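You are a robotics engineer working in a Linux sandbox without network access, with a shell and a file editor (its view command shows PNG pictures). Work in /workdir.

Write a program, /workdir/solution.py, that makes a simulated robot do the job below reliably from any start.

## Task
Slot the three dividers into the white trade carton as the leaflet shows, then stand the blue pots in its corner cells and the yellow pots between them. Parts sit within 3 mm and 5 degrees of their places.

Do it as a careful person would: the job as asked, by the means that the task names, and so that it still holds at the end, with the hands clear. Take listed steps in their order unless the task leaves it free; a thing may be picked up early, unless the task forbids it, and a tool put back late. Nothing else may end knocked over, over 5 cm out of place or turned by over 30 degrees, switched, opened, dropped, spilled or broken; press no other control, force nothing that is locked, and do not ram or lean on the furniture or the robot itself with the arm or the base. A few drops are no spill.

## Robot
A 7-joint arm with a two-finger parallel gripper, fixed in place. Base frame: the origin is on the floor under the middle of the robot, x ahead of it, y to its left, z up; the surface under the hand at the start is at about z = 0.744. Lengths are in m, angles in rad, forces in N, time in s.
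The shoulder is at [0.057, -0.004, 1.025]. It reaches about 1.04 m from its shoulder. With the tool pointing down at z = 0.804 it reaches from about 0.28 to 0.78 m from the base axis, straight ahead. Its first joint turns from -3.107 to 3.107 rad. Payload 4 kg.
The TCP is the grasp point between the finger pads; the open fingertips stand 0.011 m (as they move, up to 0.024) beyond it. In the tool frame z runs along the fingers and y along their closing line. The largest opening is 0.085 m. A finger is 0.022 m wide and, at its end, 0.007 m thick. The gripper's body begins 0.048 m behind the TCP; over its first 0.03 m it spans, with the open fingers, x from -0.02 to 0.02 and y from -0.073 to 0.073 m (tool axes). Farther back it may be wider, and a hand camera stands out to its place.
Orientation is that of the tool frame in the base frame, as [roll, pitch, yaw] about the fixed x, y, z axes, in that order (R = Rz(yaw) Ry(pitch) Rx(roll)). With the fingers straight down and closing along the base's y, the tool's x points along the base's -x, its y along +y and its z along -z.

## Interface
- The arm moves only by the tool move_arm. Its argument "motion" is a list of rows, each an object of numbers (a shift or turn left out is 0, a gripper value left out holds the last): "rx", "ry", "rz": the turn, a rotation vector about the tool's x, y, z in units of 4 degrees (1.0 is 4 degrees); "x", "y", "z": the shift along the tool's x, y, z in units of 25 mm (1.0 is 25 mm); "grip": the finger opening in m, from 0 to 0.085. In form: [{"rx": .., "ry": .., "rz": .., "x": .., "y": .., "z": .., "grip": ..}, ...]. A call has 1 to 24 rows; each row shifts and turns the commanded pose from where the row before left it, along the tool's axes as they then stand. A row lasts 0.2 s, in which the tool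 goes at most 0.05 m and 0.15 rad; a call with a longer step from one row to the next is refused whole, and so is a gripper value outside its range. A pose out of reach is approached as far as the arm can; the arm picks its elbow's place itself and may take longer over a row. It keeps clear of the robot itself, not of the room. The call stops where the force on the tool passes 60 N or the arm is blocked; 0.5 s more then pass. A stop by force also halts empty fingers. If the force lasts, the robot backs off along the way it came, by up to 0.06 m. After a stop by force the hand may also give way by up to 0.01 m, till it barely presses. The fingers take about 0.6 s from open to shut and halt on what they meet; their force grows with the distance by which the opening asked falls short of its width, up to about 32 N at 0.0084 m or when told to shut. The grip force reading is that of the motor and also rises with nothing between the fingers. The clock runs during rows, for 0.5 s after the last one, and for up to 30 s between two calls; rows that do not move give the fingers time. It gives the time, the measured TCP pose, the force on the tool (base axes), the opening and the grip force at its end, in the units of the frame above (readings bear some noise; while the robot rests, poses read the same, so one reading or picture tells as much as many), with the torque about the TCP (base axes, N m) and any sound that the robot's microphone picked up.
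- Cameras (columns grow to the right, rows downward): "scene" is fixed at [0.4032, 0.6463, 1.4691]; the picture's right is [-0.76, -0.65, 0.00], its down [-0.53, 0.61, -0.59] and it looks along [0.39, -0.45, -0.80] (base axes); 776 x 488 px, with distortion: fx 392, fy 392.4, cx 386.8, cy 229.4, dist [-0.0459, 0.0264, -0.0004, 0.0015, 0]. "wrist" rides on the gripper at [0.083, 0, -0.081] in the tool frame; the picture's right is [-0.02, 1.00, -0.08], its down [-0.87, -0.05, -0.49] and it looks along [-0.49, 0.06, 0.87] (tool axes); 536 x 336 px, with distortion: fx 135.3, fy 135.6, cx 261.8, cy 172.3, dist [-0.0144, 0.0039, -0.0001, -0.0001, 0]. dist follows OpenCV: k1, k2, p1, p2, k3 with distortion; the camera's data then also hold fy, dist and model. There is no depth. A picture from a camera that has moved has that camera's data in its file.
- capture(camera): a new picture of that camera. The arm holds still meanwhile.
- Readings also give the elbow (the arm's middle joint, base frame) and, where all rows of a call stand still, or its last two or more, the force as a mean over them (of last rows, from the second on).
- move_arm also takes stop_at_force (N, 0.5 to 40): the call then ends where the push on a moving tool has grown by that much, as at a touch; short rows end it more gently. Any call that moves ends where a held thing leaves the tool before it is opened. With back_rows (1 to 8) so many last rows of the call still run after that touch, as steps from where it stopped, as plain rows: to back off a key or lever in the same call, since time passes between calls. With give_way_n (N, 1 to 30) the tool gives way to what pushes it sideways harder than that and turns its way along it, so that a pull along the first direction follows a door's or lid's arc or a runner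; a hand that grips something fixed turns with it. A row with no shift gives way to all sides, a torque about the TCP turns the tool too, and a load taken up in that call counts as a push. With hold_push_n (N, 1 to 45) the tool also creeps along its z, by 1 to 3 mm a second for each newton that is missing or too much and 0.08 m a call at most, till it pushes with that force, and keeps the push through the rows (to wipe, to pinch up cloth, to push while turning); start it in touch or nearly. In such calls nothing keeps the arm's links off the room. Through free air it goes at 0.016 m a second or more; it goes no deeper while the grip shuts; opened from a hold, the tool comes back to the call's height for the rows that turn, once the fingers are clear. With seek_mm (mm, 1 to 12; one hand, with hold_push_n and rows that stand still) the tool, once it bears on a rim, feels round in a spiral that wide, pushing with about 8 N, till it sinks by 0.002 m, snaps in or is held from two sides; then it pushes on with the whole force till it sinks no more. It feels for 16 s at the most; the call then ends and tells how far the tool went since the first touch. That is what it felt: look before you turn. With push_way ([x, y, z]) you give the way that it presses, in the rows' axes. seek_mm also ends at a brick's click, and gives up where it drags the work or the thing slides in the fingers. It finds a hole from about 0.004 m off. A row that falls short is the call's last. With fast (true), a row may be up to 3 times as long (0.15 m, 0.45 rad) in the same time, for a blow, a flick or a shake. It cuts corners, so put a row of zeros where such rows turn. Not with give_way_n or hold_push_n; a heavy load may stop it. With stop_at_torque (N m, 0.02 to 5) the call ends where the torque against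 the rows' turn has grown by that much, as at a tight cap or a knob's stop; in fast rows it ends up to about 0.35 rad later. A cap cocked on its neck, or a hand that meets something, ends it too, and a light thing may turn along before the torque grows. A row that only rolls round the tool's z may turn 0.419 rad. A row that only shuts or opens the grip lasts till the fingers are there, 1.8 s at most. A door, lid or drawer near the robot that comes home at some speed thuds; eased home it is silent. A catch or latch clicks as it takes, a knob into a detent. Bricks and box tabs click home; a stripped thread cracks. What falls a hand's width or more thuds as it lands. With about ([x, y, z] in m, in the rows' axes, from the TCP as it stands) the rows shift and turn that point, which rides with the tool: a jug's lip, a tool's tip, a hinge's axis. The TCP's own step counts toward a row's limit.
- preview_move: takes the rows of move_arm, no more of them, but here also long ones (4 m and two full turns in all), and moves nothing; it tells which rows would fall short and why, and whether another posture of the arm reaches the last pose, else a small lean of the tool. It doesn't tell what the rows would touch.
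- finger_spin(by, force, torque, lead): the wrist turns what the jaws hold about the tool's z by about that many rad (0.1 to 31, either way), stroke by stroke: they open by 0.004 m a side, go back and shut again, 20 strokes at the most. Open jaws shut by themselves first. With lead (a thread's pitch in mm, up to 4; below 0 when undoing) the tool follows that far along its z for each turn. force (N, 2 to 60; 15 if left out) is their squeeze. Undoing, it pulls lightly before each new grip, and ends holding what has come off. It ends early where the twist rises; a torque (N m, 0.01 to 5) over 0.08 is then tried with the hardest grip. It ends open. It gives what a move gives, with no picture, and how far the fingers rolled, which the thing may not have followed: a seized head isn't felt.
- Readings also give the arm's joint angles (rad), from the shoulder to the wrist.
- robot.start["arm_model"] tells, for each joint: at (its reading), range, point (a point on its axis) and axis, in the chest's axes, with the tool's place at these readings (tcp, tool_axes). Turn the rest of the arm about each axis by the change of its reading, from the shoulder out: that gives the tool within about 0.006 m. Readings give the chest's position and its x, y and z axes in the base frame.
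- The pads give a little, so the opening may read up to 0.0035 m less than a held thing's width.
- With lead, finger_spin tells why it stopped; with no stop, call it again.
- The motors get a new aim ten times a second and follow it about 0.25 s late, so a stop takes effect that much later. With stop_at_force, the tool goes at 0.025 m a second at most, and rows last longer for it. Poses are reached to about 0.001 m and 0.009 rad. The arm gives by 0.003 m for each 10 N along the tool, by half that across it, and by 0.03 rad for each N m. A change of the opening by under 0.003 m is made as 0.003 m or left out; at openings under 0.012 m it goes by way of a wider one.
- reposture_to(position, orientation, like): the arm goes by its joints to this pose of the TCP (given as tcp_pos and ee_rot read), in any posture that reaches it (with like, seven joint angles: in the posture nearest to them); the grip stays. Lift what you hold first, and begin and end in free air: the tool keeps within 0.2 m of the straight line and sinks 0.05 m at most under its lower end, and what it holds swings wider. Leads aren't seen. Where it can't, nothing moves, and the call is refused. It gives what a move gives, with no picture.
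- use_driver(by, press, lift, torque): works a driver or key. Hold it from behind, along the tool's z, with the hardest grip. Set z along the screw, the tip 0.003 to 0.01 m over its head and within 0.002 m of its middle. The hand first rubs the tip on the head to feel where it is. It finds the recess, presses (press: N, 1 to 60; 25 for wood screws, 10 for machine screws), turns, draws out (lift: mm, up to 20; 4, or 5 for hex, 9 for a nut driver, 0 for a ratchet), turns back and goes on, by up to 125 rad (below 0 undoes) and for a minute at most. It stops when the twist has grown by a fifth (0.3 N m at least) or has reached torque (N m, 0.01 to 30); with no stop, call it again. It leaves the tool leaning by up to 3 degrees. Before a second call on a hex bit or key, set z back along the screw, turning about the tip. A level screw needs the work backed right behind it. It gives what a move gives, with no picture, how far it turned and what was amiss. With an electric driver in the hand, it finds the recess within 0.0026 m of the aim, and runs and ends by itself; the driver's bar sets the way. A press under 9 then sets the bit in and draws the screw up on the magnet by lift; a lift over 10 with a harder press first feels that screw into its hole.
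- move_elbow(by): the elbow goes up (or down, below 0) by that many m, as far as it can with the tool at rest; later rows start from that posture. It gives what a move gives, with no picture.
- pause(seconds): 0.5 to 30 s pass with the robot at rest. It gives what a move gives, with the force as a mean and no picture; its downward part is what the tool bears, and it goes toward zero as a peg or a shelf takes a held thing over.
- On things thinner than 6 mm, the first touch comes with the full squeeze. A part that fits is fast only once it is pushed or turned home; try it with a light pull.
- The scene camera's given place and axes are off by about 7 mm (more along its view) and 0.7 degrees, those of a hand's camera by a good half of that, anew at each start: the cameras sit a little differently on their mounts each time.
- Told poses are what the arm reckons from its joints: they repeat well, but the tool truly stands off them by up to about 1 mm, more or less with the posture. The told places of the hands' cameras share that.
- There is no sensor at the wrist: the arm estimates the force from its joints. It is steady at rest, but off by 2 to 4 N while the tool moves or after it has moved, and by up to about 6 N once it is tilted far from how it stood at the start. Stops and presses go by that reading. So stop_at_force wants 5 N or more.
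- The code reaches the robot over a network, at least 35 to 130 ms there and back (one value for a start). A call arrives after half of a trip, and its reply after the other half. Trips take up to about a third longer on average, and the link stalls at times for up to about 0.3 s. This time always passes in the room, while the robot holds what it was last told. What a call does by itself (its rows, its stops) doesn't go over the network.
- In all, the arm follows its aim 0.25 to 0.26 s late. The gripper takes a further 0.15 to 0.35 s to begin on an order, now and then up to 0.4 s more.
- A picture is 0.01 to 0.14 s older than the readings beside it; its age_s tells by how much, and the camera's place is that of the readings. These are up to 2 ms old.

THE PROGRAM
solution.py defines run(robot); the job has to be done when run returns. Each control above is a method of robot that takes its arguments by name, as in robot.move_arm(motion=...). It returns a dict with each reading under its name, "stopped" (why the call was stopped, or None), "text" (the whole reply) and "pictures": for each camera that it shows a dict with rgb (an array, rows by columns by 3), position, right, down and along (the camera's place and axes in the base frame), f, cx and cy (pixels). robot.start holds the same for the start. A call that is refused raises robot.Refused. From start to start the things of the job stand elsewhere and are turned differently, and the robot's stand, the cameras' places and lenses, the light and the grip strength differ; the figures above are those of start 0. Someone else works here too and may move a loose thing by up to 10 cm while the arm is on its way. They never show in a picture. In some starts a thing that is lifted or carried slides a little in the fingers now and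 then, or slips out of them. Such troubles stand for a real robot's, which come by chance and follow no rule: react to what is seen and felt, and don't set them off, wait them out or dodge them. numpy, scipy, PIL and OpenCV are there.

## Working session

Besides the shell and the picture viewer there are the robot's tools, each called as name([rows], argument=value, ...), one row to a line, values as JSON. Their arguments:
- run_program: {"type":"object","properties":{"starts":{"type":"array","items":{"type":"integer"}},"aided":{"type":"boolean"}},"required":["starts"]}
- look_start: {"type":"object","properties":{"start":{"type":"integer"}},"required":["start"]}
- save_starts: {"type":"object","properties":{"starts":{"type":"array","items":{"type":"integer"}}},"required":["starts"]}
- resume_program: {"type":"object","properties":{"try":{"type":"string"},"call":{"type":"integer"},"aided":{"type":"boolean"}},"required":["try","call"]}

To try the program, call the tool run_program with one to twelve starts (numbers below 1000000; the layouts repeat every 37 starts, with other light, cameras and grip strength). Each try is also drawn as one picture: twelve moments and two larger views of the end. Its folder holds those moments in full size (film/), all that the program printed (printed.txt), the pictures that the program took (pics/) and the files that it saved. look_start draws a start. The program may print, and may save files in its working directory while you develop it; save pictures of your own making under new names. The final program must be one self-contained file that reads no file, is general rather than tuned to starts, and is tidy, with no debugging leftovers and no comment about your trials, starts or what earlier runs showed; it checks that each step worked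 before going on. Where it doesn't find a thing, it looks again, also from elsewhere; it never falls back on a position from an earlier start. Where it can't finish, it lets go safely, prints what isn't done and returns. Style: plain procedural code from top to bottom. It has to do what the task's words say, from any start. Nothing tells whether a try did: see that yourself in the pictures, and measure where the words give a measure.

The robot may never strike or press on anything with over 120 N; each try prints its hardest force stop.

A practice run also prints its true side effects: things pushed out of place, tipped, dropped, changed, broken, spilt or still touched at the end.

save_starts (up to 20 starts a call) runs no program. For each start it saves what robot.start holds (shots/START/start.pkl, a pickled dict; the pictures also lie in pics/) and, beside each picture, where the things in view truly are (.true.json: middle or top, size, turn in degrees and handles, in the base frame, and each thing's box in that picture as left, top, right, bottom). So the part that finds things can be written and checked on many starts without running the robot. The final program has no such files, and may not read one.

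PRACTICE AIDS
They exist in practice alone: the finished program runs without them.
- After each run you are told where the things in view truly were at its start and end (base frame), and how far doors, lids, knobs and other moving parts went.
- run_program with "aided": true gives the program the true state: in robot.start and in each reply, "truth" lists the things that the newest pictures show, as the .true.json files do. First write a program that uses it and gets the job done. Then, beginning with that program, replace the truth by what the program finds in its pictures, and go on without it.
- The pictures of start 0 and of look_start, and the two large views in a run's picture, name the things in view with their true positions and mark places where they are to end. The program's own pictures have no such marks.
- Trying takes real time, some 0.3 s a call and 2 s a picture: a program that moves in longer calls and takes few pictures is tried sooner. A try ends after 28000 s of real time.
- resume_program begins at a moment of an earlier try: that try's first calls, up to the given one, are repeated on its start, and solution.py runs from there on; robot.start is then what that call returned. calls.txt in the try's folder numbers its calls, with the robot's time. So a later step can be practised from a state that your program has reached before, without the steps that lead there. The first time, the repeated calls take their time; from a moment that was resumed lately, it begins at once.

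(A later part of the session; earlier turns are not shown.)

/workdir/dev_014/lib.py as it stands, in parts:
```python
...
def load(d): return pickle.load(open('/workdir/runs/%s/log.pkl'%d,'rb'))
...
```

```bash
cd /workdir; cat dev/p4_task.py
```

```text
# ---------------------------------------------------------------- taking and placing

def cheapest(choices):
    return min(choices, key=lambda choice: choice[0])


def placing_poses(job, name, in_hand):
    """The tool's poses that bring a held part to its seat, the easiest first. Pots go in with the fingers diagonal."""
    yaws = (0, np.pi) if name in range(3) else np.pi / 4 + np.arange(4) * np.pi / 2
    poses = [job.carton @ seat(job, name) @ standing(0, 0, 0, yaw) @ np.linalg.inv(in_hand) for yaw in yaws]
    now = lean_and_yaw(tool_pose(job.reading))[1]
    return sorted(poses, key=lambda pose: strain(raised(pose, 0.065)) + 0.5 * abs(lean_and_yaw(pose)[1] - now))


def height_over(job, goal):
    return job.reading["tcp_pos"][2] - goal[2, 3]


def take_hold(job, name, pose, grip, width, opening=0.0):
    """Shuts the fingers on a part of that width; grip is the tool's pose in the part's frame."""
    set_grip(job, opening)
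    along, _, height = apply(np.linalg.inv(pose), job.reading["tcp_pos"]) - grip[:3, 3]
    job.held, job.in_hand, job.taken_from = name, np.linalg.inv(frame((along, 0, height)) @ grip), pose
    job.span = max(opening + 0.0012, width - 0.006), width + 0.003
    check_hold(job)


def grasp(job, name, pose, grip, lead_in=()):
    """Brings the open fingers round a part, by way of the poses in lead_in, and shuts them."""
    path = [*lead_in, pose @ grip]
    move(job, backed(path[0], 0.034))
    if not move(job, backed(path[0], 0.004), step=0.004, stop_at_force=7):
        move(job, backed(path[0], 0.04))
        raise Setback("the fingers do not get round the part")
    follow(job, path)
    take_hold(job, name, pose, grip, CARD if name in range(3) else 2 * POT_RADIUS * job.scale)


def release(job, opening):
    job.held = None
    set_grip(job, opening)
    move(job, raised(tool_pose(job.reading), 0.04), step=0.008)


def look_in(job, name):
    """A view of the held part well over its place; a divider is shifted so that its end shows against the white floor."""
    home = placing_poses(job, name, job.in_hand)[0]
    goal = raised(home, DEPTH * job.scale + 0.05)
    if name in range(3):
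        eye, corner = (goal @ job.mount)[:3, 3], apply(goal @ job.in_hand, (-LENGTHS[name] / 2, 0, 0))
        behind = eye + (corner - eye) * (job.table - eye[2]) / (corner[2] - eye[2])
        goal = frame((apply(home @ job.in_hand, (-LENGTHS[name] / 4, 0, 0)) - behind) * [1, 1, 0]) @ goal
    travel(job, goal)
    return look(job)


def hover(job, name):
    """Brings the held part just over its place; gives the tool's pose at which it will be home."""
    rim = DEPTH * job.scale
    track_carton(job, look_in(job, name), {name: [0.0007, 0.0003, 0.0025, 0.003, 0.003, 0.004]} if name in range(3) else {})
    goal = placing_poses(job, name, job.in_hand)[0]
    move(job, reachable(raised(goal, rim + 0.045)))
    if not move(job, raised(goal, rim + 0.008), step=0.004, stop_at_force=9):
        print("NOTE hover stopped", height_over(job, goal) - rim)  # DEV
        if height_over(job, goal) < rim + 0.018:
            job.in_hand = job.in_hand @ frame(-UP * (height_over(job, goal) - rim + 0.002))
        raise Setback("the part meets something over the carton")
    track_carton(job, look(job), {})
    return placing_poses(job, name, job.in_hand)[0]


def overview(job):
    """A view from right above the carton."""
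    rise(job)
    here = tool_pose(job.reading)
    twist = np.degrees(lean_and_yaw(here)[1] - bearing(here[:3, 3]))
    return look_at(job, job.carton[:3, 3], np.clip(twist, -300, -30), 0.19)


def inspect(job, view, name, spread):
    """The pose of a part in the carton relative to its seat, or None where it does not show there."""
    job.inside[name] = seat(job, name)
    share = track_carton(job, view, {name: spread})[name]
    offset = np.linalg.inv(seat(job, name)) @ job.inside[name]
    print("inspect", name, np.round(offset[:3, 3] * 1000, 2), np.round(np.degrees(offset[1, 0]), 1), round(share, 2))  # DEV
    return offset if share > 0.4 else None


def put_back(job):
    """Sets what is still held down where it was taken from."""
    if job.held is not None:
        goal = job.taken_from @ np.linalg.inv(job.in_hand)
        travel(job, raised(goal, 0.09))
        move(job, goal, step=0.004, stop_at_force=6)
        release(job, job.reading["grip_width"] + 0.014)


# ---------------------------------------------------------------- dividers

def divider_grip(job, index, pose, yaws=(0, np.pi)):
    """The divider's pose once the fingers hold it, and the tool's pose on it: upright, unless only a slant reaches it."""
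    choices = []
    for yaw, pitch in itertools.product(yaws, range(-24, 25, 4)):
        upright = raised(standing(*apply(pose, UP * 0.006), heading(pose[:3, 0]) + yaw), -0.006)
        grip = backed(frame(UP * (DIVIDER_HEIGHT * job.scale - PINCH_DEPTHS[index])) @ hand(0, np.radians(pitch)), PINCH)
        later = min(strain(raised(goal, 0.065)) for goal in placing_poses(job, index, np.linalg.inv(grip)))
        for roll in range(-10, 11):
            held = leaned(upright, np.radians(roll), 0.006)
            twist = lean_and_yaw(held @ grip)[1] - bearing(pose[:3, 3])
            choices.append((10 * (strain(held @ raised(grip, 0.05)) + later) + abs(pitch) / 4 + 2 * abs(roll) - 0.1 * twist, held, grip))
    return cheapest(choices)[1:]


def find_stock(job):
    """Finds the block and looks at its dividers from both sides."""
    block = seek(job, "the divider block", functools.partial(find_block, job), job.stock["block"][:3, 3] if job.stock else None)
    views = look_across(job, block[:3, 3], heading(block[:3, 1]))
    result = settle(job, views, stocked(job, views, block), {"block": [0.003, 0.003, 0.0005, 0, 0, 0.03]})
    job.stock, job.stock_views = stocked(job, views, result.poses["block"]), job.close_views + views
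    if result.shares["block"] < 0.5:
        raise Setback("the divider block does not stay in place")
    job.stock = refine(job, views, job.stock, {index: GROOVE_PLAY for index in range(3) if index in job.stock}, (4, 3, 2, 2)).poses


def take_divider(job, index):
    find_stock(job)
    held, grip = divider_grip(job, index, job.stock[index])
    travel(job, backed(held @ grip, 0.05), grip=0.024)
    result = settle(job, [look(job)], job.stock, {"block": NUDGE})
    shift = result.poses["block"] @ np.linalg.inv(job.stock["block"])
    print("pre", result.shares, np.round((shift @ held - held)[:3, 3] * 1000, 2))  # DEV
    if result.shares["block"] < 0.55 or np.linalg.norm((shift @ held - held)[:3, 3]) > 0.004:
        raise Setback("the divider block does not stay in place")
    grasp(job, index, shift @ held, grip)
    move(job, shift @ held @ raised(grip, 0.05), step=0.008)


def regrip(job):
    """Presses the held divider level on the block, beside the long groove, and takes it anew by its middle."""
    index, old_grip = job.held, np.linalg.inv(job.in_hand)
    lanes = [job.stock["block"] @ standing(0, 0.028 * job.scale, BLOCK[2] * job.scale, yaw) for yaw in (0, np.pi)]
    held, grip = divider_grip(job, index, min(lanes, key=lambda lane: strain(raised(lane @ old_grip, 0.06))), (0,))
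    goal = reachable(held @ old_grip)
    travel(job, raised(goal, 0.07))
    move(job, reachable(raised(goal, 0.04)))
    if move(job, raised(goal, -0.016), step=0.0025, stop_at_force=13):
        raise Setback("the block is not under the divider")
    print("NOTE regrip", height_over(job, goal))  # DEV
    job.held, job.stock[index], job.astray[index] = None, held, held[:3, 3]
    set_grip(job, 0.012)
    move(job, held @ grip, step=0.004)
    take_hold(job, index, held, grip, CARD)
    move(job, held @ raised(grip, 0.05), step=0.008)
    job.in_hand = job.in_hand @ frame((-overhang(job, look_in(job, index)), 0, 0))


def locate_stray(job, index):
    """Looks again from where the block was seen before the divider got away, then closely at the divider."""
    rise(job)
    views = []
    for earlier in job.stock_views:
        move_freely(job, earlier["tool"], grip=WIDE_OPEN)
        views.append(look(job))
    shift = settle(job, views, scenery(job, index), {"block": NUDGE}).poses["block"] @ np.linalg.inv(job.stock["block"])
    job.stock = {name: shift @ pose for name, pose in job.stock.items()}
    pose = find_stray(job, views, index)
    views += look_across(job, apply(pose, UP * DIVIDER_HEIGHT / 2), heading(pose[:3, 0]) + 1.2)
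    guesses = [leaned(pose, flip + lean, DIVIDER_HEIGHT / 2 * job.scale) for flip in (0, np.pi) for lean in np.linspace(-0.3, 0.3, 5)]
    results = [refine(job, views, {**scenery(job), index: guess}, {index: TUMBLE}, (4, 3, 2, 2)) for guess in guesses if guess[2, 2] > -0.7]
    best = max(results, key=lambda result: result.shares[index])
    print("NOTE stray", [round(float(r.shares[index]), 2) for r in results], np.round(apply(best.poses[index], UP * 0.025 * job.scale), 4), round(np.degrees(np.arccos(best.poses[index][2, 2]))))  # DEV
    if best.shares[index] < 0.5:
        raise Setback("the divider is not to be seen")
    job.stock[index], job.astray[index] = best.poses[index], best.poses[index][:3, 3]


def fork_grip(job, index):
    """The best way to straddle a divider's top edge and swing it up about its foot: held pose, grip, opening and path; or None."""
    choices, others = [(np.inf, None)], scenery(job, index)
    alongs, height = GRIP_PLACES * LENGTHS[index] * job.scale, DIVIDER_HEIGHT * job.scale
    for yaw, roll, pitch, along, depth in itertools.product((0, np.pi), range(-60, 61, 15), (0, -16, 16), alongs, (0.022, 0.016, 0.009)):
        pose = job.stock[index] @ standing(0, 0, 0, yaw)
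        swing = np.radians(roll) - np.arctan2(pose[2, 1], pose[2, 2])
        if abs(swing) < (1.1 if depth > 0.01 else 0.3):
            held, opening = leaned(pose, swing), max(0.022, 0.015 + depth * abs(np.tan(swing)))
            grip = backed(frame((along, 0, height - depth + 0.006)) @ hand(0, np.radians(pitch)), fingertip(0) - 0.006)
            path = []
            for angle in np.linspace(swing, 0, 13):
                aside = max(0.0, height * abs(np.sin(angle)) - opening / 2 + (0.0 if path else 0.007))
                path.append(held @ frame((0, aside * np.sign(swing), height * (np.cos(angle) - 1))) @ grip)
            trouble = max(hardship(job, tool, opening, others) for tool in path[::6])
            cost = trouble + 10 * swing ** 2 + abs(roll) / 8 + abs(pitch) / 8 + 8 * abs(along) / alongs[-1] - 600 * depth
            if trouble < 10:
                choices.append((cost, (held, grip, opening, path)))
                if cost == cheapest(choices)[0]: fork_grip.last = dict(trouble=round(float(trouble), 1), roll=roll, swing=round(np.degrees(swing)), pitch=pitch, along=round(float(along), 3), depth=depth)  # DEV
    return cheapest(choices)[1]


def drag_clear(job, index, middle):
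    """Draws a fallen divider away from what it lies against: by its upper edge if it lies aslant, else by its face."""
    pose, others = job.stock[index], scenery(job, index)
    points = np.vstack([apply(scaled(other, job.scale), shape_of(name)["edges"][:, :3]) for name, other in others.items()])
    lower, upper = sorted((pose[:3, 3], 2 * middle - pose[:3, 3]), key=lambda edge: edge[2])
    away = min((middle - points[points[:, 2] > lower[2] + 0.01]) * [1, 1, 0], key=np.linalg.norm)
    aslant = upper[2] - lower[2] > 0.012
    way = standing(0, 0, 0, heading(lower - upper if aslant else away))[:3, 0]
    spot = frame(upper - 0.013 * way if aslant else middle)
    tool = min((reachable(backed(spot @ hand(heading(pose[:3, 0]) + yaw), fingertip(0))) for yaw in (0, np.pi)), key=strain)
    travel(job, raised(tool, 0.03), grip=0)
    move(job, raised(tool, -0.012), step=0.002, stop_at_force=5)
    start = raised(tool_pose(job.reading), 0.0015)
    path = [reachable(frame(way * distance) @ start) for distance in np.linspace(0, 0.03, 20)]
    follow(job, path, **({"stop_at_force": 8} if aslant else {"hold_push_n": 7}))
    move(job, raised(tool_pose(job.reading), 0.04))


def lay_on_pot(job, index):
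    """Takes a divider that lies flat by its edges and lays it on the outermost pot, with its top edge standing free."""
    def find(views, around, radius):
        return min((pose for _, pose in find_pots(job, views, around, radius)), key=lambda pose: pose[:2, 3].sum(), default=None)

    height, pose = DIVIDER_HEIGHT * job.scale, job.stock[index]
    opening, middle = height + 0.012, apply(pose, UP * height / 2)
    flat = leaned(standing(*middle, heading(pose[:3, 2]) + np.pi / 2), np.pi / 2) @ frame(-UP * height / 2)
    tools = [backed(frame(apply(flat, (along, -CARD / 2, height / 2))) @ hand(heading(flat[:3, 0]) + yaw, pitch), fingertip(opening))
             for along in GRIP_PLACES * LENGTHS[index] * job.scale for pitch in (0, -0.15, 0.15, -0.3, 0.3) for yaw in (0, np.pi)]
    trouble, tool = cheapest((hardship(job, raised(tool, 0.009), opening, scenery(job, index)), tool) for tool in tools)
    print("NOTE edge grip", trouble)  # DEV
    if trouble > 10 or abs(pose[2, 2]) > 0.25:
        drag_clear(job, index, middle)
        raise Setback("there is no room for the fingers round the divider")
    lid = apply(seek(job, "a pot", find, None), UP * POT_HEIGHT * job.scale)
    travel(job, raised(tool, 0.05), grip=opening)
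    move(job, raised(tool, 0.02))
    move(job, raised(tool, -0.008), step=0.002, stop_at_force=6)
    move(job, raised(tool_pose(job.reading), 0.001))
    grip = np.linalg.inv(flat) @ raised(tool, fingertip(height) - fingertip(opening))
    take_hold(job, index, flat, grip, height, height - 0.004)
    laid = leaned(standing(*lid, bearing(lid) - np.radians(30)), np.pi / 2) @ frame((0, CARD / 2, 0.012 - height / 2))
    travel(job, raised(laid @ grip, 0.03))
    move(job, laid @ grip, step=0.003, stop_at_force=6)
    job.stock[index], job.astray[index] = laid, lid
    release(job, opening)


def recover_divider(job, index):
    """Takes up a divider that has left the fingers."""
    locate_stray(job, index)
    if index == 1 and job.stock[1][2, 2] > 0.25 and not fork_grip(job, 1):
        # It leans on its twin, which is taken in its stead.
        job.stock[1], job.stock[2], job.astray[2] = job.stock[2], job.stock[1], job.astray[1]
    if not fork_grip(job, index):
        lay_on_pot(job, index)
    way = fork_grip(job, index)
    if not way:
        raise Setback("the divider is out of reach")
    held, grip, opening, path = way
    print("NOTE fork", fork_grip.last)  # DEV
    travel(job, backed(path[0], 0.05), grip=opening)
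    grasp(job, index, held, grip, path)
    move(job, reachable(raised(held @ grip, 0.06)), step=0.008)
    take_posture(job)
    regrip(job)


def sway_in(job, goal):
    """Lowers the long divider with a small to and fro, so that each end finds the gap between its ribs."""
    along, across = (goal @ job.in_hand)[:3, :2].T
    path = [frame(UP * height + 0.002 * across * np.sin(k * np.pi / 3) + 0.0015 * along * np.sin(k * 0.45)) @ goal
            for k, height in enumerate(DEPTH * job.scale + np.linspace(0.006, -0.008, 94))]
    if follow(job, path + [raised(goal, DEPTH * job.scale - 0.008)] * 2, stop_at_force=10):
        move(job, raised(goal, -0.003), step=0.002, stop_at_force=6)


def tip_in(job, goal):
    """Lowers a short divider one corner first; that nudges its wall, which leaves all the play for the other corner."""
    rim, length = DEPTH * job.scale, LENGTHS[1] * job.scale

    def posed(end, along, height, far_end_lift):
        corner = np.array([end * length / 2, 0, 0])
        tilted = frame(corner + (end * along, 0, height), (0, end * far_end_lift / length, 0)) @ frame(-corner)
        return goal @ job.in_hand @ tilted @ np.linalg.inv(job.in_hand)

    end = min((1, -1), key=lambda end: wrist_distance(posed(end, 0, rim, 0.016)))
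    move(job, posed(end, -0.004, rim + 0.008, 0.016))
    stages = np.vstack([np.linspace((-0.004, rim + 0.005, 0.016), (-0.004, rim - 0.007, 0.016), 12),
                        np.linspace((-0.004, rim - 0.007, 0.016), (0.002, rim - 0.007, 0.015), 6),
                        np.linspace((0.002, rim - 0.007, 0.014), (0.003, rim - 0.008, 0.0), 12)])
    if follow(job, [posed(end, *stage) for stage in stages], stop_at_force=10):
        move(job, posed(end, 0.0025, -0.003, 0), step=0.002, stop_at_force=6)


def press_home(job, index):
    """Presses on a divider's middle with the shut fingertips; tells whether they feel it at the right height."""
    touch = frame(UP * (DIVIDER_HEIGHT * job.scale + fingertip(0))) @ hand(0)
    goal = placing_poses(job, index, np.linalg.inv(touch))[0]
    travel(job, raised(goal, 0.04))
    set_grip(job, 0)
    for force in (6, 12, 20):
        move(job, raised(goal, -0.005), step=0.003, stop_at_force=force)
        proud = height_over(job, goal)
        print("proud", proud)  # DEV
        move(job, raised(goal, proud + 0.01))
        if proud < 0.002:
            break
    return -0.0035 < proud < 0.0025


def square_divider(job, index):
    """Checks how a short divider stands; a pinch on one half turns it square to the long one."""
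    offset = inspect(job, overview(job), index, SLOT_PLAY)
    job.inside[index] = seat(job, index)
    if offset is None or abs(offset[1, 0]) > np.radians(2.5):
        grip = frame((CELL / 2 * job.scale, 0, DIVIDER_HEIGHT * job.scale + fingertip(0) - 0.008)) @ hand(0)
        goal = placing_poses(job, index, np.linalg.inv(grip))[0]
        travel(job, raised(goal, 0.025), grip=0.024)
        move(job, raised(goal, 0.02))
        if move(job, goal, step=0.003, stop_at_force=6):
            set_grip(job, 0)
        release(job, 0.016)
        raise Setback("it seems to stand askew")


def slot_divider(job, index):
    if index not in job.inside:
        if job.held is None:
            (recover_divider if index in job.astray else take_divider)(job, index)
        goal = hover(job, index)
        (sway_in if index == 0 else tip_in)(job, goal)
        print("left over", height_over(job, goal))  # DEV
        # The fingertips meet the long divider before a short one is home, so that one is let go early.
        if height_over(job, goal) > (0.025 if index == 0 else 0.032):
            regrip(job)
            raise Setback("it does not go in")
        track_carton(job, look(job), {})
        job.inside[index] = seat(job, index)
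        release(job, 0.016)
    if not press_home(job, index):
        if inspect(job, overview(job), index, SLOT_PLAY) is None:
            del job.inside[index]
        raise Setback("it is not home")


# ---------------------------------------------------------------- pots

def pot_grip(job, cell, pose, yaws, others):
    """The pot's pose, turned so that the fingers come down clear of its neighbours, and the tool's pose on it."""
    choices = []
    for pitch in (0, -8, 8, -16, 16):
        grip = frame(UP * (POT_HEIGHT * job.scale - 0.008)) @ hand(0, np.radians(pitch)) @ frame(-UP * PINCH)
        later = min(strain(raised(goal, 0.08)) for goal in placing_poses(job, cell, np.linalg.inv(grip)))
        for held in (standing(*pose[:3, 3], yaw) for yaw in yaws):
            gaps = [np.linalg.norm(np.maximum(abs(apply(np.linalg.inv(held), other[:3, 3])[:2]) - [0.013, 0.042], 0)) for other in others]
            crowding = 1000 * max(0.0, 0.008 + POT_RADIUS - min(gaps, default=1.0))
            twist = lean_and_yaw(held @ grip)[1] - bearing(pose[:3, 3])
            choices.append((10 * (strain(held @ raised(grip, 0.05)) + later) + crowding + abs(pitch) / 4 + abs(twist + 2) / 2, held, grip))
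    return cheapest(choices)[1:]


def take_pot(job, cell):
    colour = POT_COLOURS[cell]

    def find(views, around, radius):
        job.pots = find_pots(job, views, around, radius)
        return min((pose for kind, pose in job.pots if kind == colour), key=lambda pose: np.linalg.norm(pose[:2, 3] - around[:2]), default=None)

    pose = seek(job, f"a {colour} pot", find, next((pose[:3, 3] for kind, pose in job.pots if kind == colour), None))
    job.pots = [pot for pot in job.pots if pot[1] is not pose]
    held, grip = pot_grip(job, cell, pose, np.radians(np.arange(0, 360, 10)), [other for _, other in job.pots])
    travel(job, backed(held @ grip, 0.045), grip=2 * POT_RADIUS * job.scale + 0.016)
    result = refine(job, [look(job)], {cell: held}, {cell: [0.003, 0.003, 0.0005, 0, 0, 0]})
    print("pre", result.shares, np.round((result.poses[cell] - held)[:3, 3] * 1000, 2))  # DEV
    if result.shares[cell] < 0.45 or np.linalg.norm((result.poses[cell] - held)[:3, 3]) > 0.004:
        raise Setback("the pot does not stay in place")
    grasp(job, cell, result.poses[cell], grip)
    move(job, raised(tool_pose(job.reading), 0.05), step=0.008)


def set_pot_down(job, cell, goal):
    move(job, raised(goal, height_over(job, goal)))
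    if move(job, raised(goal, 0.006), step=0.004, stop_at_force=6):
        move(job, raised(goal, 0.005))
        move(job, raised(goal, -0.002), step=0.002, stop_at_force=6)
    print("left over", height_over(job, goal))  # DEV
    if height_over(job, goal) > 0.025:
        raise Setback("the pot does not go into its cell")
    job.inside[cell] = seat(job, cell)
    release(job, 2 * POT_RADIUS * job.scale + 0.008)


def centre_pot(job, cell):
    """Takes hold of a pot in its cell again and sets it down in the middle."""
    diagonals = heading(job.carton[:3, 0]) + np.pi / 4 + np.arange(4) * np.pi / 2
    held, grip = pot_grip(job, cell, job.carton @ job.inside[cell], diagonals, [])
    travel(job, backed(held @ grip, 0.045), grip=2 * POT_RADIUS * job.scale + 0.008)
    grasp(job, cell, held, grip)
    move(job, held @ raised(grip, 0.008), step=0.004)
    set_pot_down(job, cell, placing_poses(job, cell, job.in_hand)[0])


def check_pots(job, cells):
    view = overview(job)
    for cell in cells:
        offset = inspect(job, view, cell, [0.003, 0.003, 0.0005, 0, 0, 0])
        if pot_colour(job, [view], job.carton @ seat(job, cell)) != POT_COLOURS[cell] and offset is None:
            del job.inside[cell]
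        if offset is None:
            raise Setback("a pot is not in its cell")
        if np.linalg.norm(offset[:2, 3]) > 0.002:
            centre_pot(job, cell)
            raise Setback("a pot is off the middle of its cell")


def fill_cells(job, cells):
    for cell in cells:
        if cell not in job.inside:
            if job.held is None:
                take_pot(job, cell)
            set_pot_down(job, cell, hover(job, cell))
    check_pots(job, cells)


# ---------------------------------------------------------------- the job

def attempt(job, step, *arguments):
    """Does a step, and again after each setback; gives None once it has worked, or else the last trouble."""
    trouble = None
    for _ in range(9):
        try:
            if trouble:
                take_posture(job)
            return step(job, *arguments)
        except (Setback, job.robot.Refused) as setback:
            print("SETBACK", arguments, setback)  # DEV
            trouble = str(setback)
    return trouble


def run(robot):
    mount = np.linalg.inv(tool_pose(robot.start)) @ make_view(robot.start["pictures"]["wrist"], WIDE_OPEN)["camera"]
    job = SimpleNamespace(robot=robot, reading=robot.start, told_mount=mount, mount=mount, scale=1.0, table=NOMINAL_TABLE,
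                          gauged=False, close_views=[], carton=None, inside={}, stock={}, stock_views=[], pots=[], astray={},
                          held=None, in_hand=None, span=None, taken_from=None)
    run.job = job  # DEV
    steps = [("finding the carton", gauge, ())]
    steps += [(f"the {name} divider", slot_divider, (index,)) for index, name in enumerate(("long", "first short", "second short"))]
    steps += [(f"squaring short divider {index}", square_divider, (index,)) for index in (1, 2)]
    steps += [(f"pot {number} ({POT_COLOURS[cell]})", fill_cells, ([cell],)) for number, cell in enumerate(POT_COLOURS, 1)]
    steps += [("the last check of the pots", fill_cells, (list(POT_COLOURS),))]
    attempt(job, take_posture)
    for number, (title, step, arguments) in enumerate(steps, 1):
        trouble = attempt(job, step, *arguments)
        if trouble:
            print(f"Not done: {title}: {trouble}.")
            attempt(job, put_back)
            if step in (gauge, slot_divider):
                print(f"Not begun: {', '.join(title for title, _, _ in steps[number:])}.")
                break
    attempt(job, rise)
```

```bash
cd /workdir; cat dev/build.sh dev/lib.py dev/x3.py dev/x2.py; ls dev; cat dev/ev.py
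```

```text
#!/bin/bash
cd /workdir; cat dev/p1_core.py dev/p2_find.py dev/p3_move.py dev/p4_task.py > dev/full.py
if [ "$1" = final ]; then grep -v '# DEV' dev/full.py > solution.py; else cat dev/full.py dev/harness.py $1 > solution.py; fi
python -c "import ast;ast.parse(open('solution.py').read())"
from util import *
import full
from full import *
def load(d): return pickle.load(open('/workdir/runs/%s/log.pkl'%d,'rb'))
def jobof(e): return SimpleNamespace(reading=e['r'],**pickle.loads(pickle.dumps(e['job'])))
def viewof(e):
    v=make_view(e['pic'],e['r']['grip_width']);v['tool']=v['camera']@np.linalg.inv(e['job']['told_mount']);return v
def crop(e,P,r=0.12,W=440,label=''):
    v=viewof(e);c=apply(np.linalg.inv(v['tool']@e['job']['mount']),P);p=project(v,c);k=W/2/(r*v['focal'][0]/c[2])
    im=cv2.warpAffine(e['pic']['rgb'][...,::-1],np.array([[k,0,W/2-k*p[0]],[0,k,W/2-k*p[1]]]),(W,W),flags=cv2.INTER_CUBIC)
    cv2.putText(im,label,(5,15),0,0.5,(0,0,255),1);return im
# injected divider drops; the pots are left out
_take = take_divider; _locate = locate_stray; _dropped = set()
def _truth(index, near):
    T = [t for t in (LOG[-1]['truth'] or []) if t['name'] == ('short' if index else 'long') + ' divider']
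    return min(T, key=lambda t: np.linalg.norm(t['centre'] - near)) if T else None
def take_divider(job, index):
    _take(job, index)
    if index in _dropped: return
    _dropped.add(index)
    rng = np.random.default_rng(int(job.robot.start['pictures']['wrist']['f'] * 1000) + index)
    h, lateral = rng.uniform(-0.02, 0.07), rng.choice([0.01, 0.03, 0.06, 0.12])
    move(job, reachable(raised(tool_pose(job.reading), h))); here = tool_pose(job.reading)
    way = (job.carton - here)[:3, 3] * [1, 1, 0]; way /= np.linalg.norm(way)
    here = frame(way * rng.choice([0, 0, 0.005, 0.02, 0.05])) @ here; move(job, reachable(here))
    job.held = None
    move(job, reachable(frame(way * lateral) @ here), step=max(lateral / 5, 0.001), grip=0.015)
    move(job, reachable(raised(tool_pose(job.reading), 0.03))); set_grip(job, 0); job.held = index; check_hold(job)
def locate_stray(job, index):
    _locate(job, index)
    p = job.stock[index]; c = apply(p, UP * 0.025 * job.scale); t = _truth(index, c)
    if t: print('NOTE true', index, 'in block', np.round(apply(np.linalg.inv(job.stock['block']), t['centre']) * 1000), 'tilt', t['tilt'], 'err', np.round((c - t['centre']) * 1000), round(np.degrees(np.arccos(p[2, 2]))))
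def fill_cells(job, cells): pass
def square_divider(job, index): overview(job)
def experiment(robot):
    mount = np.linalg.inv(tool_pose(robot.start)) @ make_view(robot.start["pictures"]["wrist"], WIDE_OPEN)["camera"]
    job = SimpleNamespace(robot=robot, reading=robot.start, told_mount=mount, mount=mount, scale=1.0, table=NOMINAL_TABLE,
                          gauged=False, carton=None, block=None, pots=[], inside={}, held=None, in_hand=None, taken_from=None)
    run.job = job
    rng = np.random.default_rng(int(robot.start['pictures']['wrist']['f'] * 1000))
    take_posture(job); gauge(job)
    def drop(h, lateral, w):
        here = raised(tool_pose(job.reading), h); move(job, reachable(here)); here = tool_pose(job.reading)
        job.held = None; way = (job.carton - here)[:3, 3] * [1, 1, 0]; way /= np.linalg.norm(way)
        move(job, reachable(frame(way * lateral) @ here), step=max(lateral / 5, 0.001), grip=w)
        rise(job)
    def after_divider(poses):
        for p in poses: move_freely(job, p, grip=WIDE_OPEN); look(job)
    def after_pot(place):
        look_at(job, place, -30, 0.24, roll=0.15); look_at(job, place, -120, 0.22); survey(job, 0)
        for t in LOG[-3]['truth']:
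            if t['name'].endswith('pot') and t['tilt'] > 10 and t['centre'][2] > 0.7 and not any(np.linalg.norm(np.subtract(t['centre'], s)) < 0.01 for s in seen):
                seen.append(t['centre']); near_pot(np.array(t['centre']))
    def near_pot(place): look_at(job, place, -30, 0.24, roll=0.15); look_at(job, place, -120, 0.22)
    seen = []
    for index in range(3):
        try:
            take_divider(job, index)
            poses = [tool_pose(e['r']) for e in LOG[-5:-1]]
            drop(rng.uniform(-0.02, 0.07), rng.choice([0.002, 0.01, 0.03, 0.12]), 0.015)
            after_divider(poses)
        except Setback as s: print('SETBACK', s)
        job.inside[index] = seat(job, index)
    for cell in [(0, 0.5), (1, 0.5), (1, -0.5)]:
        try:
            take_pot(job, cell); place = tool_pose(job.reading)[:3, 3]
            drop(rng.uniform(0.04, 0.06), rng.choice([0.02, 0.05, 0.1]), 0.05)
            after_pot(place)
        except Setback as s: print('SETBACK', s)
build.sh
c.png
ed.py
ev.py
ev2.py
full.py
geom.py
harness.py
lib.py
m1.png
mont.py
motion0.py
moved.py
p1_core.py
p2_find.py
p3_move.py
p4_task.py
show.py
slips.py
t10.py
t11.py
t12.py
t13.py
t14.py
t15.py
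t16.py
t17.py
t18.py
t19.py
t2.py
t20.py
t21.py
t22.py
t23.py
t24.py
t25.py
t3.py
t4.py
t5.py
t6.py
t7.py
t8.py
t9.py
t_cal.py
tab.py
tr.py
util.py
x1.py
x2.py
x3.py
from lib import *
def score(T):
    c=[t for t in T if 'carton' in t['name']]
    if not c: return 'no carton'
    c=c[0];s=c['size'][0]/.156;o=[]
    for t in T:
        if not('pot' in t['name'].split()[-1] or 'divider' in t['name'].split()[-1]): continue
        p=apply(np.linalg.inv(standing(*c['centre'],np.radians(c['yaw']))),t['centre'])*1000
        if abs(p[0])>78 or abs(p[1])>52: continue
        n=t['name'][0]
        g={'l':(0,0),'s':(25.5,0),'y':(0,25.5),'b':(51,25.5)}[n]*np.sign(p[:2])*s
        o.append('%s%.1f'%(n,np.linalg.norm(p[:2]-g))+('/%dd'%wrap(t['yaw']-c['yaw'],-45,90) if n=='s' else '')+('/T%d'%t['tilt'] if t['tilt']>1 else '')+('/z%d'%((t['foot_top_z'][0]-c['foot_top_z'][0])*1000-4) if t['foot_top_z'][0]-c['foot_top_z'][0]>0.0055 else ''))
    return '%d: '%len(o)+' '.join(o)
if __name__=='__main__':
  for d in sorted(glob.glob('runs/%s_*'%sys.argv[1])):
    d=d[5:]
    try: L=load(d)
    except Exception: print(d,"NO LOG");continue
    P=open('runs/%s/printed.txt'%d).read().split('\n')
    print(d,score(L[-1]['truth']) if L[-1]['truth'] else '',[l.split()[2] for l in P if l.startswith('END')])
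    for l in P:
        if l.startswith(('SETBACK','CRASH','Not done','NOTE')) or 'Error' in l or 'out of reach' in l or 'thud' in l: print('     ',l[:130])
```

```bash
cd /workdir; cat > dev/t26.py <<'E'
from lib import *
R={};[R.update(pickle.load(open('/tmp/hunt%d.pkl'%i,'rb'))) for i in (0,1)]
print(len(R))
def good(c): return c['err']<8 and abs(c['dt'])<25
def f(c): return 'r%d sc%d l%d f%d s%.2f sb%.2f n%d/%d nb%d/%d low%.0f pen%.0f e%.0f dt%.0f'%(c['rank'],c['sc'],c['lean'],c['floor']*1000,c['s'],c['sb'],*c['ta'].sum(0),*c['tb'].sum(0),c['low']*1000,c['pen']*1000,c['err'],c['dt'])
def ev(merit,show=False,keep=lambda c:c['rank']<17):
    n=[0,0,0]
    for name,(t,C) in R.items():
        C=sorted([c for c in C if keep(c)],key=lambda c:-merit(c))
        k=next((i for i,c in enumerate(C) if good(c)),99)
        n[0]+=k==0;n[1]+=k<3;n[2]+=k<99
        if show and k:
            print(name,'tilt',t['tilt'],'k',k);print('   won ',f(C[0]));print('   true',f(C[k] if k<99 else min(C,key=lambda c:c['err'])))
    return n
if __name__=='__main__':
    print(ev(lambda c:c['s']-(c['sb'] if c['rank'] else .3)/2,True))
E
python dev/t26.py
```

```text
59
016_0:65 tilt 1 k 1
   won  r0 sc99 l0 f0 s0.73 sb0.45 n116/153 nb86/180 low-5 pen-10 e40 dt13
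   true r2 sc47 l15 f0 s0.66 sb0.19 n135/200 nb43/219 low-1 pen8 e7 dt17
016_1:185 tilt 11 k 99
   won  r16 sc48 l75 f0 s0.91 sb0.07 n105/110 nb7/110 low-4 pen-10 e64 dt63
   true r10 sc49 l75 f19 s0.62 sb0.12 n187/295 nb36/302 low29 pen9 e44 dt75
016_1:283 tilt 90 k 2
   won  r16 sc57 l105 f0 s0.89 sb0.05 n53/55 nb2/50 low1 pen-10 e47 dt-12
   true r5 sc59 l90 f19 s0.82 sb0.14 n266/320 nb45/320 low21 pen0 e1 dt-1
016_1:321 tilt 90 k 99
   won  r15 sc56 l15 f0 s0.70 sb0.02 n127/176 nb3/174 low-7 pen-10 e68 dt-74
   true r2 sc65 l0 f0 s0.32 sb0.16 n147/237 nb37/239 low9 pen1 e35 dt-86
016_10:137 tilt 0 k 3
   won  r11 sc27 l45 f0 s0.69 sb0.48 n94/132 nb68/131 low-1 pen-9 e52 dt48
   true r3 sc33 l15 f19 s0.55 sb0.36 n179/290 nb116/291 low18 pen-1 e6 dt10
016_2:66 tilt 8 k 1
   won  r5 sc26 l15 f0 s0.75 sb0.38 n193/252 nb116/251 low-1 pen-9 e13 dt23
   true r0 sc99 l0 f0 s0.70 sb0.61 n178/250 nb157/251 low7 pen-9 e2 dt-3
016_0:262 tilt 90 k 2
   won  r6 sc41 l120 f0 s0.87 sb0.17 n97/107 nb19/104 low1 pen-9 e7 dt-26
   true r1 sc45 l90 f19 s0.88 sb0.29 n189/210 nb61/210 low16 pen-3 e1 dt-5
016_1:134 tilt 9 k 7
   won  r14 sc24 l105 f0 s0.60 sb0.00 n8/8 nb8/8 low-7 pen-10 e61 dt66
   true r10 sc25 l15 f19 s0.54 sb0.39 n207/381 nb150/381 low22 pen2 e8 dt0
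016_1:217 tilt 11 k 99
   won  r14 sc49 l75 f0 s0.95 sb0.10 n88/88 nb9/88 low-0 pen-10 e64 dt62
   true r9 sc51 l75 f19 s0.64 sb0.10 n188/289 nb30/296 low27 pen6 e45 dt72
016_1:302 tilt 90 k 1
   won  r0 sc99 l0 f0 s0.93 sb0.16 n70/70 nb12/70 low2 pen-9 e56 dt-19
   true r8 sc59 l90 f19 s0.80 sb0.08 n231/285 nb23/289 low19 pen-1 e1 dt-2
016_10:158 tilt 90 k 1
   won  r16 sc29 l75 f19 s0.64 sb0.36 n117/179 nb61/166 low3 pen-10 e48 dt-18
   true r1 sc34 l90 f19 s0.57 sb0.28 n101/172 nb66/228 low18 pen-1 e7 dt-3
016_2:133 tilt 0 k 1
   won  r11 sc32 l15 f0 s0.74 sb0.19 n111/144 nb28/146 low7 pen-5 e13 dt8
   true r1 sc41 l15 f19 s0.63 sb0.16 n130/203 nb30/186 low17 pen-3 e5 dt13
016_4:137 tilt 90 k 9
   won  r1 sc75 l0 f0 s0.78 sb0.02 n141/175 nb2/175 low-27 pen5 e55 dt-75
   true r11 sc52 l120 f19 s0.64 sb0.24 n181/276 nb69/280 low19 pen-1 e7 dt-24
016_8:65 tilt 10 k 1
   won  r1 sc40 l0 f19 s0.69 sb0.26 n138/194 nb50/190 low5 pen-10 e11 dt-0
   true r9 sc27 l15 f0 s0.66 sb0.22 n133/196 nb44/196 low6 pen-10 e5 dt0
014_12:19 tilt 3 k 3
   won  r0 sc99 l0 f0 s0.69 sb0.37 n238/339 nb163/337 low1 pen-9 e8 dt-3
   true r2 sc28 l0 f0 s0.53 sb0.39 n181/338 nb120/306 low0 pen-9 e7 dt4
[44, 52, 56]
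```

```bash
cd /workdir; cat > dev/t27.py <<'E'
from t26 import *
def plaus(c): return c['low']>-0.004 and (c['pen']>-0.0065 or (c['p'][2,2]>0.96 and c['low']>0.003))
for K in (5,30,60,100,200):
  print(K,[ev(lambda c:(c['ta'].sum(0)[0]/(c['ta'].sum(0)[1]+K))-w*(c['sb'] if c['rank'] else .3)-1*(not plaus(c))) for w in (0,0.25,0.5,0.75)],
   [ev(lambda c:(c['s']*c['ta'].sum(0)[1]/(c['ta'].sum(0)[1]+K))-w*(c['sb'] if c['rank'] else .3)-1*(not plaus(c))) for w in (0.25,0.5)])
print(ev(lambda c:c['s']-0.5*(c['sb'] if c['rank'] else .3)-1*(not plaus(c)),True))
E
python dev/t27.py
```

```text
59
5 [[46, 53, 56], [49, 53, 56], [51, 53, 56], [51, 54, 56]] [[50, 53, 56], [51, 54, 56]]
30 [[49, 54, 56], [51, 54, 56], [51, 54, 56], [51, 54, 56]] [[50, 54, 56], [51, 54, 56]]
60 [[50, 54, 56], [51, 54, 56], [51, 54, 56], [52, 54, 56]] [[50, 54, 56], [51, 54, 56]]
100 [[50, 54, 56], [50, 54, 56], [52, 54, 56], [52, 55, 56]] [[49, 54, 56], [52, 54, 56]]
200 [[50, 54, 56], [52, 54, 56], [54, 54, 56], [52, 54, 56]] [[51, 54, 56], [54, 54, 56]]
016_1:185 tilt 11 k 99
   won  r10 sc49 l75 f19 s0.62 sb0.12 n187/295 nb36/302 low29 pen9 e44 dt75
   true r10 sc49 l75 f19 s0.62 sb0.12 n187/295 nb36/302 low29 pen9 e44 dt75
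016_1:321 tilt 90 k 99
   won  r1 sc68 l90 f56 s0.77 sb0.20 n188/239 nb49/240 low57 pen82 e232 dt-2
   true r2 sc65 l0 f0 s0.32 sb0.16 n147/237 nb37/239 low9 pen1 e35 dt-86
016_10:137 tilt 0 k 1
   won  r6 sc32 l0 f0 s0.85 sb0.85 n35/36 nb35/36 low-1 pen70 e195 dt8
   true r3 sc33 l15 f19 s0.55 sb0.36 n179/290 nb116/291 low18 pen-1 e6 dt10
016_1:134 tilt 9 k 3
   won  r1 sc34 l0 f19 s0.63 sb0.44 n178/277 nb124/277 low5 pen-10 e25 dt-0
   true r10 sc25 l15 f19 s0.54 sb0.39 n207/381 nb150/381 low22 pen2 e8 dt0
016_1:217 tilt 11 k 99
   won  r6 sc52 l90 f19 s0.79 sb0.05 n153/189 nb11/204 low16 pen-4 e51 dt66
   true r9 sc51 l75 f19 s0.64 sb0.10 n188/289 nb30/296 low27 pen6 e45 dt72
016_2:133 tilt 0 k 1
   won  r11 sc32 l15 f0 s0.74 sb0.19 n111/144 nb28/146 low7 pen-5 e13 dt8
   true r1 sc41 l15 f19 s0.63 sb0.16 n130/203 nb30/186 low17 pen-3 e5 dt13
016_4:137 tilt 90 k 7
   won  r9 sc53 l30 f0 s0.74 sb0.02 n176/234 nb4/234 low2 pen3 e48 dt-59
   true r11 sc52 l120 f19 s0.64 sb0.24 n181/276 nb69/280 low19 pen-1 e7 dt-24
016_8:65 tilt 10 k 1
   won  r1 sc40 l0 f19 s0.69 sb0.26 n138/194 nb50/190 low5 pen-10 e11 dt-0
   true r9 sc27 l15 f0 s0.66 sb0.22 n133/196 nb44/196 low6 pen-10 e5 dt0
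014_12:19 tilt 3 k 7
   won  r13 sc22 l75 f0 s0.64 sb0.62 n216/331 nb206/330 low-1 pen22 e142 dt71
   true r8 sc23 l15 f19 s0.47 sb0.42 n160/339 nb144/338 low6 pen-10 e1 dt7
[50, 53, 56]
```

```bash
cd /workdir; cat > dev/t27.py <<'E'
from t26 import *
def plaus(c): return c['low']>-0.004 and (c['pen']>-0.0065 or (c['p'][2,2]>0.96 and c['low']>0.003))
for K in (100,200,400,800):
  for pl in (lambda c:1,lambda c:c['low']>-0.004,plaus):
    print(K,[ev(lambda c:((c['s']-w*(c['sb'] if c['rank'] else .3))*c['ta'].sum(0)[1]/(c['ta'].sum(0)[1]+K))-1*(not pl(c))) for w in (0.5,0.75,1)],
   [ev(lambda c:(c['s']*c['ta'].sum(0)[1]/(c['ta'].sum(0)[1]+K))-w*(c['sb'] if c['rank'] else .3)-1*(not pl(c))) for w in (0.3,0.4,0.5)])
K=200;print(ev(lambda c:(c['s']*c['ta'].sum(0)[1]/(c['ta'].sum(0)[1]+K))-0.45*(c['sb'] if c['rank'] else .3)-1*(c['low']<-0.004),True))
E
python dev/t27.py
```

```text
59
100 [[49, 55, 56], [50, 55, 56], [52, 55, 56]] [[49, 54, 56], [50, 55, 56], [50, 55, 56]]
100 [[49, 55, 56], [50, 55, 56], [52, 55, 56]] [[49, 54, 56], [50, 55, 56], [50, 55, 56]]
100 [[51, 54, 56], [51, 54, 56], [52, 55, 56]] [[51, 54, 56], [52, 54, 56], [52, 54, 56]]
200 [[50, 55, 56], [52, 55, 56], [53, 55, 56]] [[52, 55, 56], [54, 55, 56], [54, 55, 56]]
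200 [[50, 55, 56], [52, 55, 56], [53, 55, 56]] [[52, 55, 56], [54, 55, 56], [54, 55, 56]]
200 [[52, 54, 56], [53, 54, 56], [53, 55, 56]] [[53, 54, 56], [54, 54, 56], [54, 54, 56]]
400 [[52, 55, 56], [53, 55, 56], [52, 55, 56]] [[52, 55, 56], [53, 55, 56], [50, 55, 56]]
400 [[52, 55, 56], [53, 55, 56], [52, 55, 56]] [[52, 55, 56], [53, 55, 56], [50, 55, 56]]
400 [[53, 54, 56], [53, 54, 56], [53, 55, 56]] [[52, 54, 56], [53, 54, 56], [50, 54, 56]]
800 [[51, 54, 56], [52, 55, 56], [52, 55, 56]] [[50, 54, 56], [47, 55, 56], [45, 54, 56]]
800 [[51, 54, 56], [52, 55, 56], [52, 55, 56]] [[50, 54, 56], [47, 55, 56], [47, 54, 56]]
800 [[51, 54, 56], [52, 54, 56], [52, 55, 56]] [[50, 53, 56], [48, 54, 56], [48, 53, 56]]
016_1:185 tilt 11 k 99
   won  r10 sc49 l75 f19 s0.62 sb0.12 n187/295 nb36/302 low29 pen9 e44 dt75
   true r10 sc49 l75 f19 s0.62 sb0.12 n187/295 nb36/302 low29 pen9 e44 dt75
016_1:321 tilt 90 k 99
   won  r12 sc58 l75 f56 s0.77 sb0.19 n187/239 nb46/240 low57 pen82 e232 dt-2
   true r2 sc65 l0 f0 s0.32 sb0.16 n147/237 nb37/239 low9 pen1 e35 dt-86
016_1:217 tilt 11 k 99
   won  r6 sc52 l90 f19 s0.79 sb0.05 n153/189 nb11/204 low16 pen-4 e51 dt66
   true r9 sc51 l75 f19 s0.64 sb0.10 n188/289 nb30/296 low27 pen6 e45 dt72
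016_4:137 tilt 90 k 7
   won  r12 sc50 l30 f19 s0.69 sb0.05 n217/307 nb16/309 low24 pen9 e49 dt-60
   true r11 sc52 l120 f19 s0.64 sb0.24 n181/276 nb69/280 low19 pen-1 e7 dt-24
014_12:19 tilt 3 k 2
   won  r0 sc99 l0 f0 s0.69 sb0.37 n238/339 nb163/337 low1 pen-9 e8 dt-3
   true r2 sc28 l0 f0 s0.53 sb0.39 n181/338 nb120/306 low0 pen-9 e7 dt4
[54, 55, 56]
```

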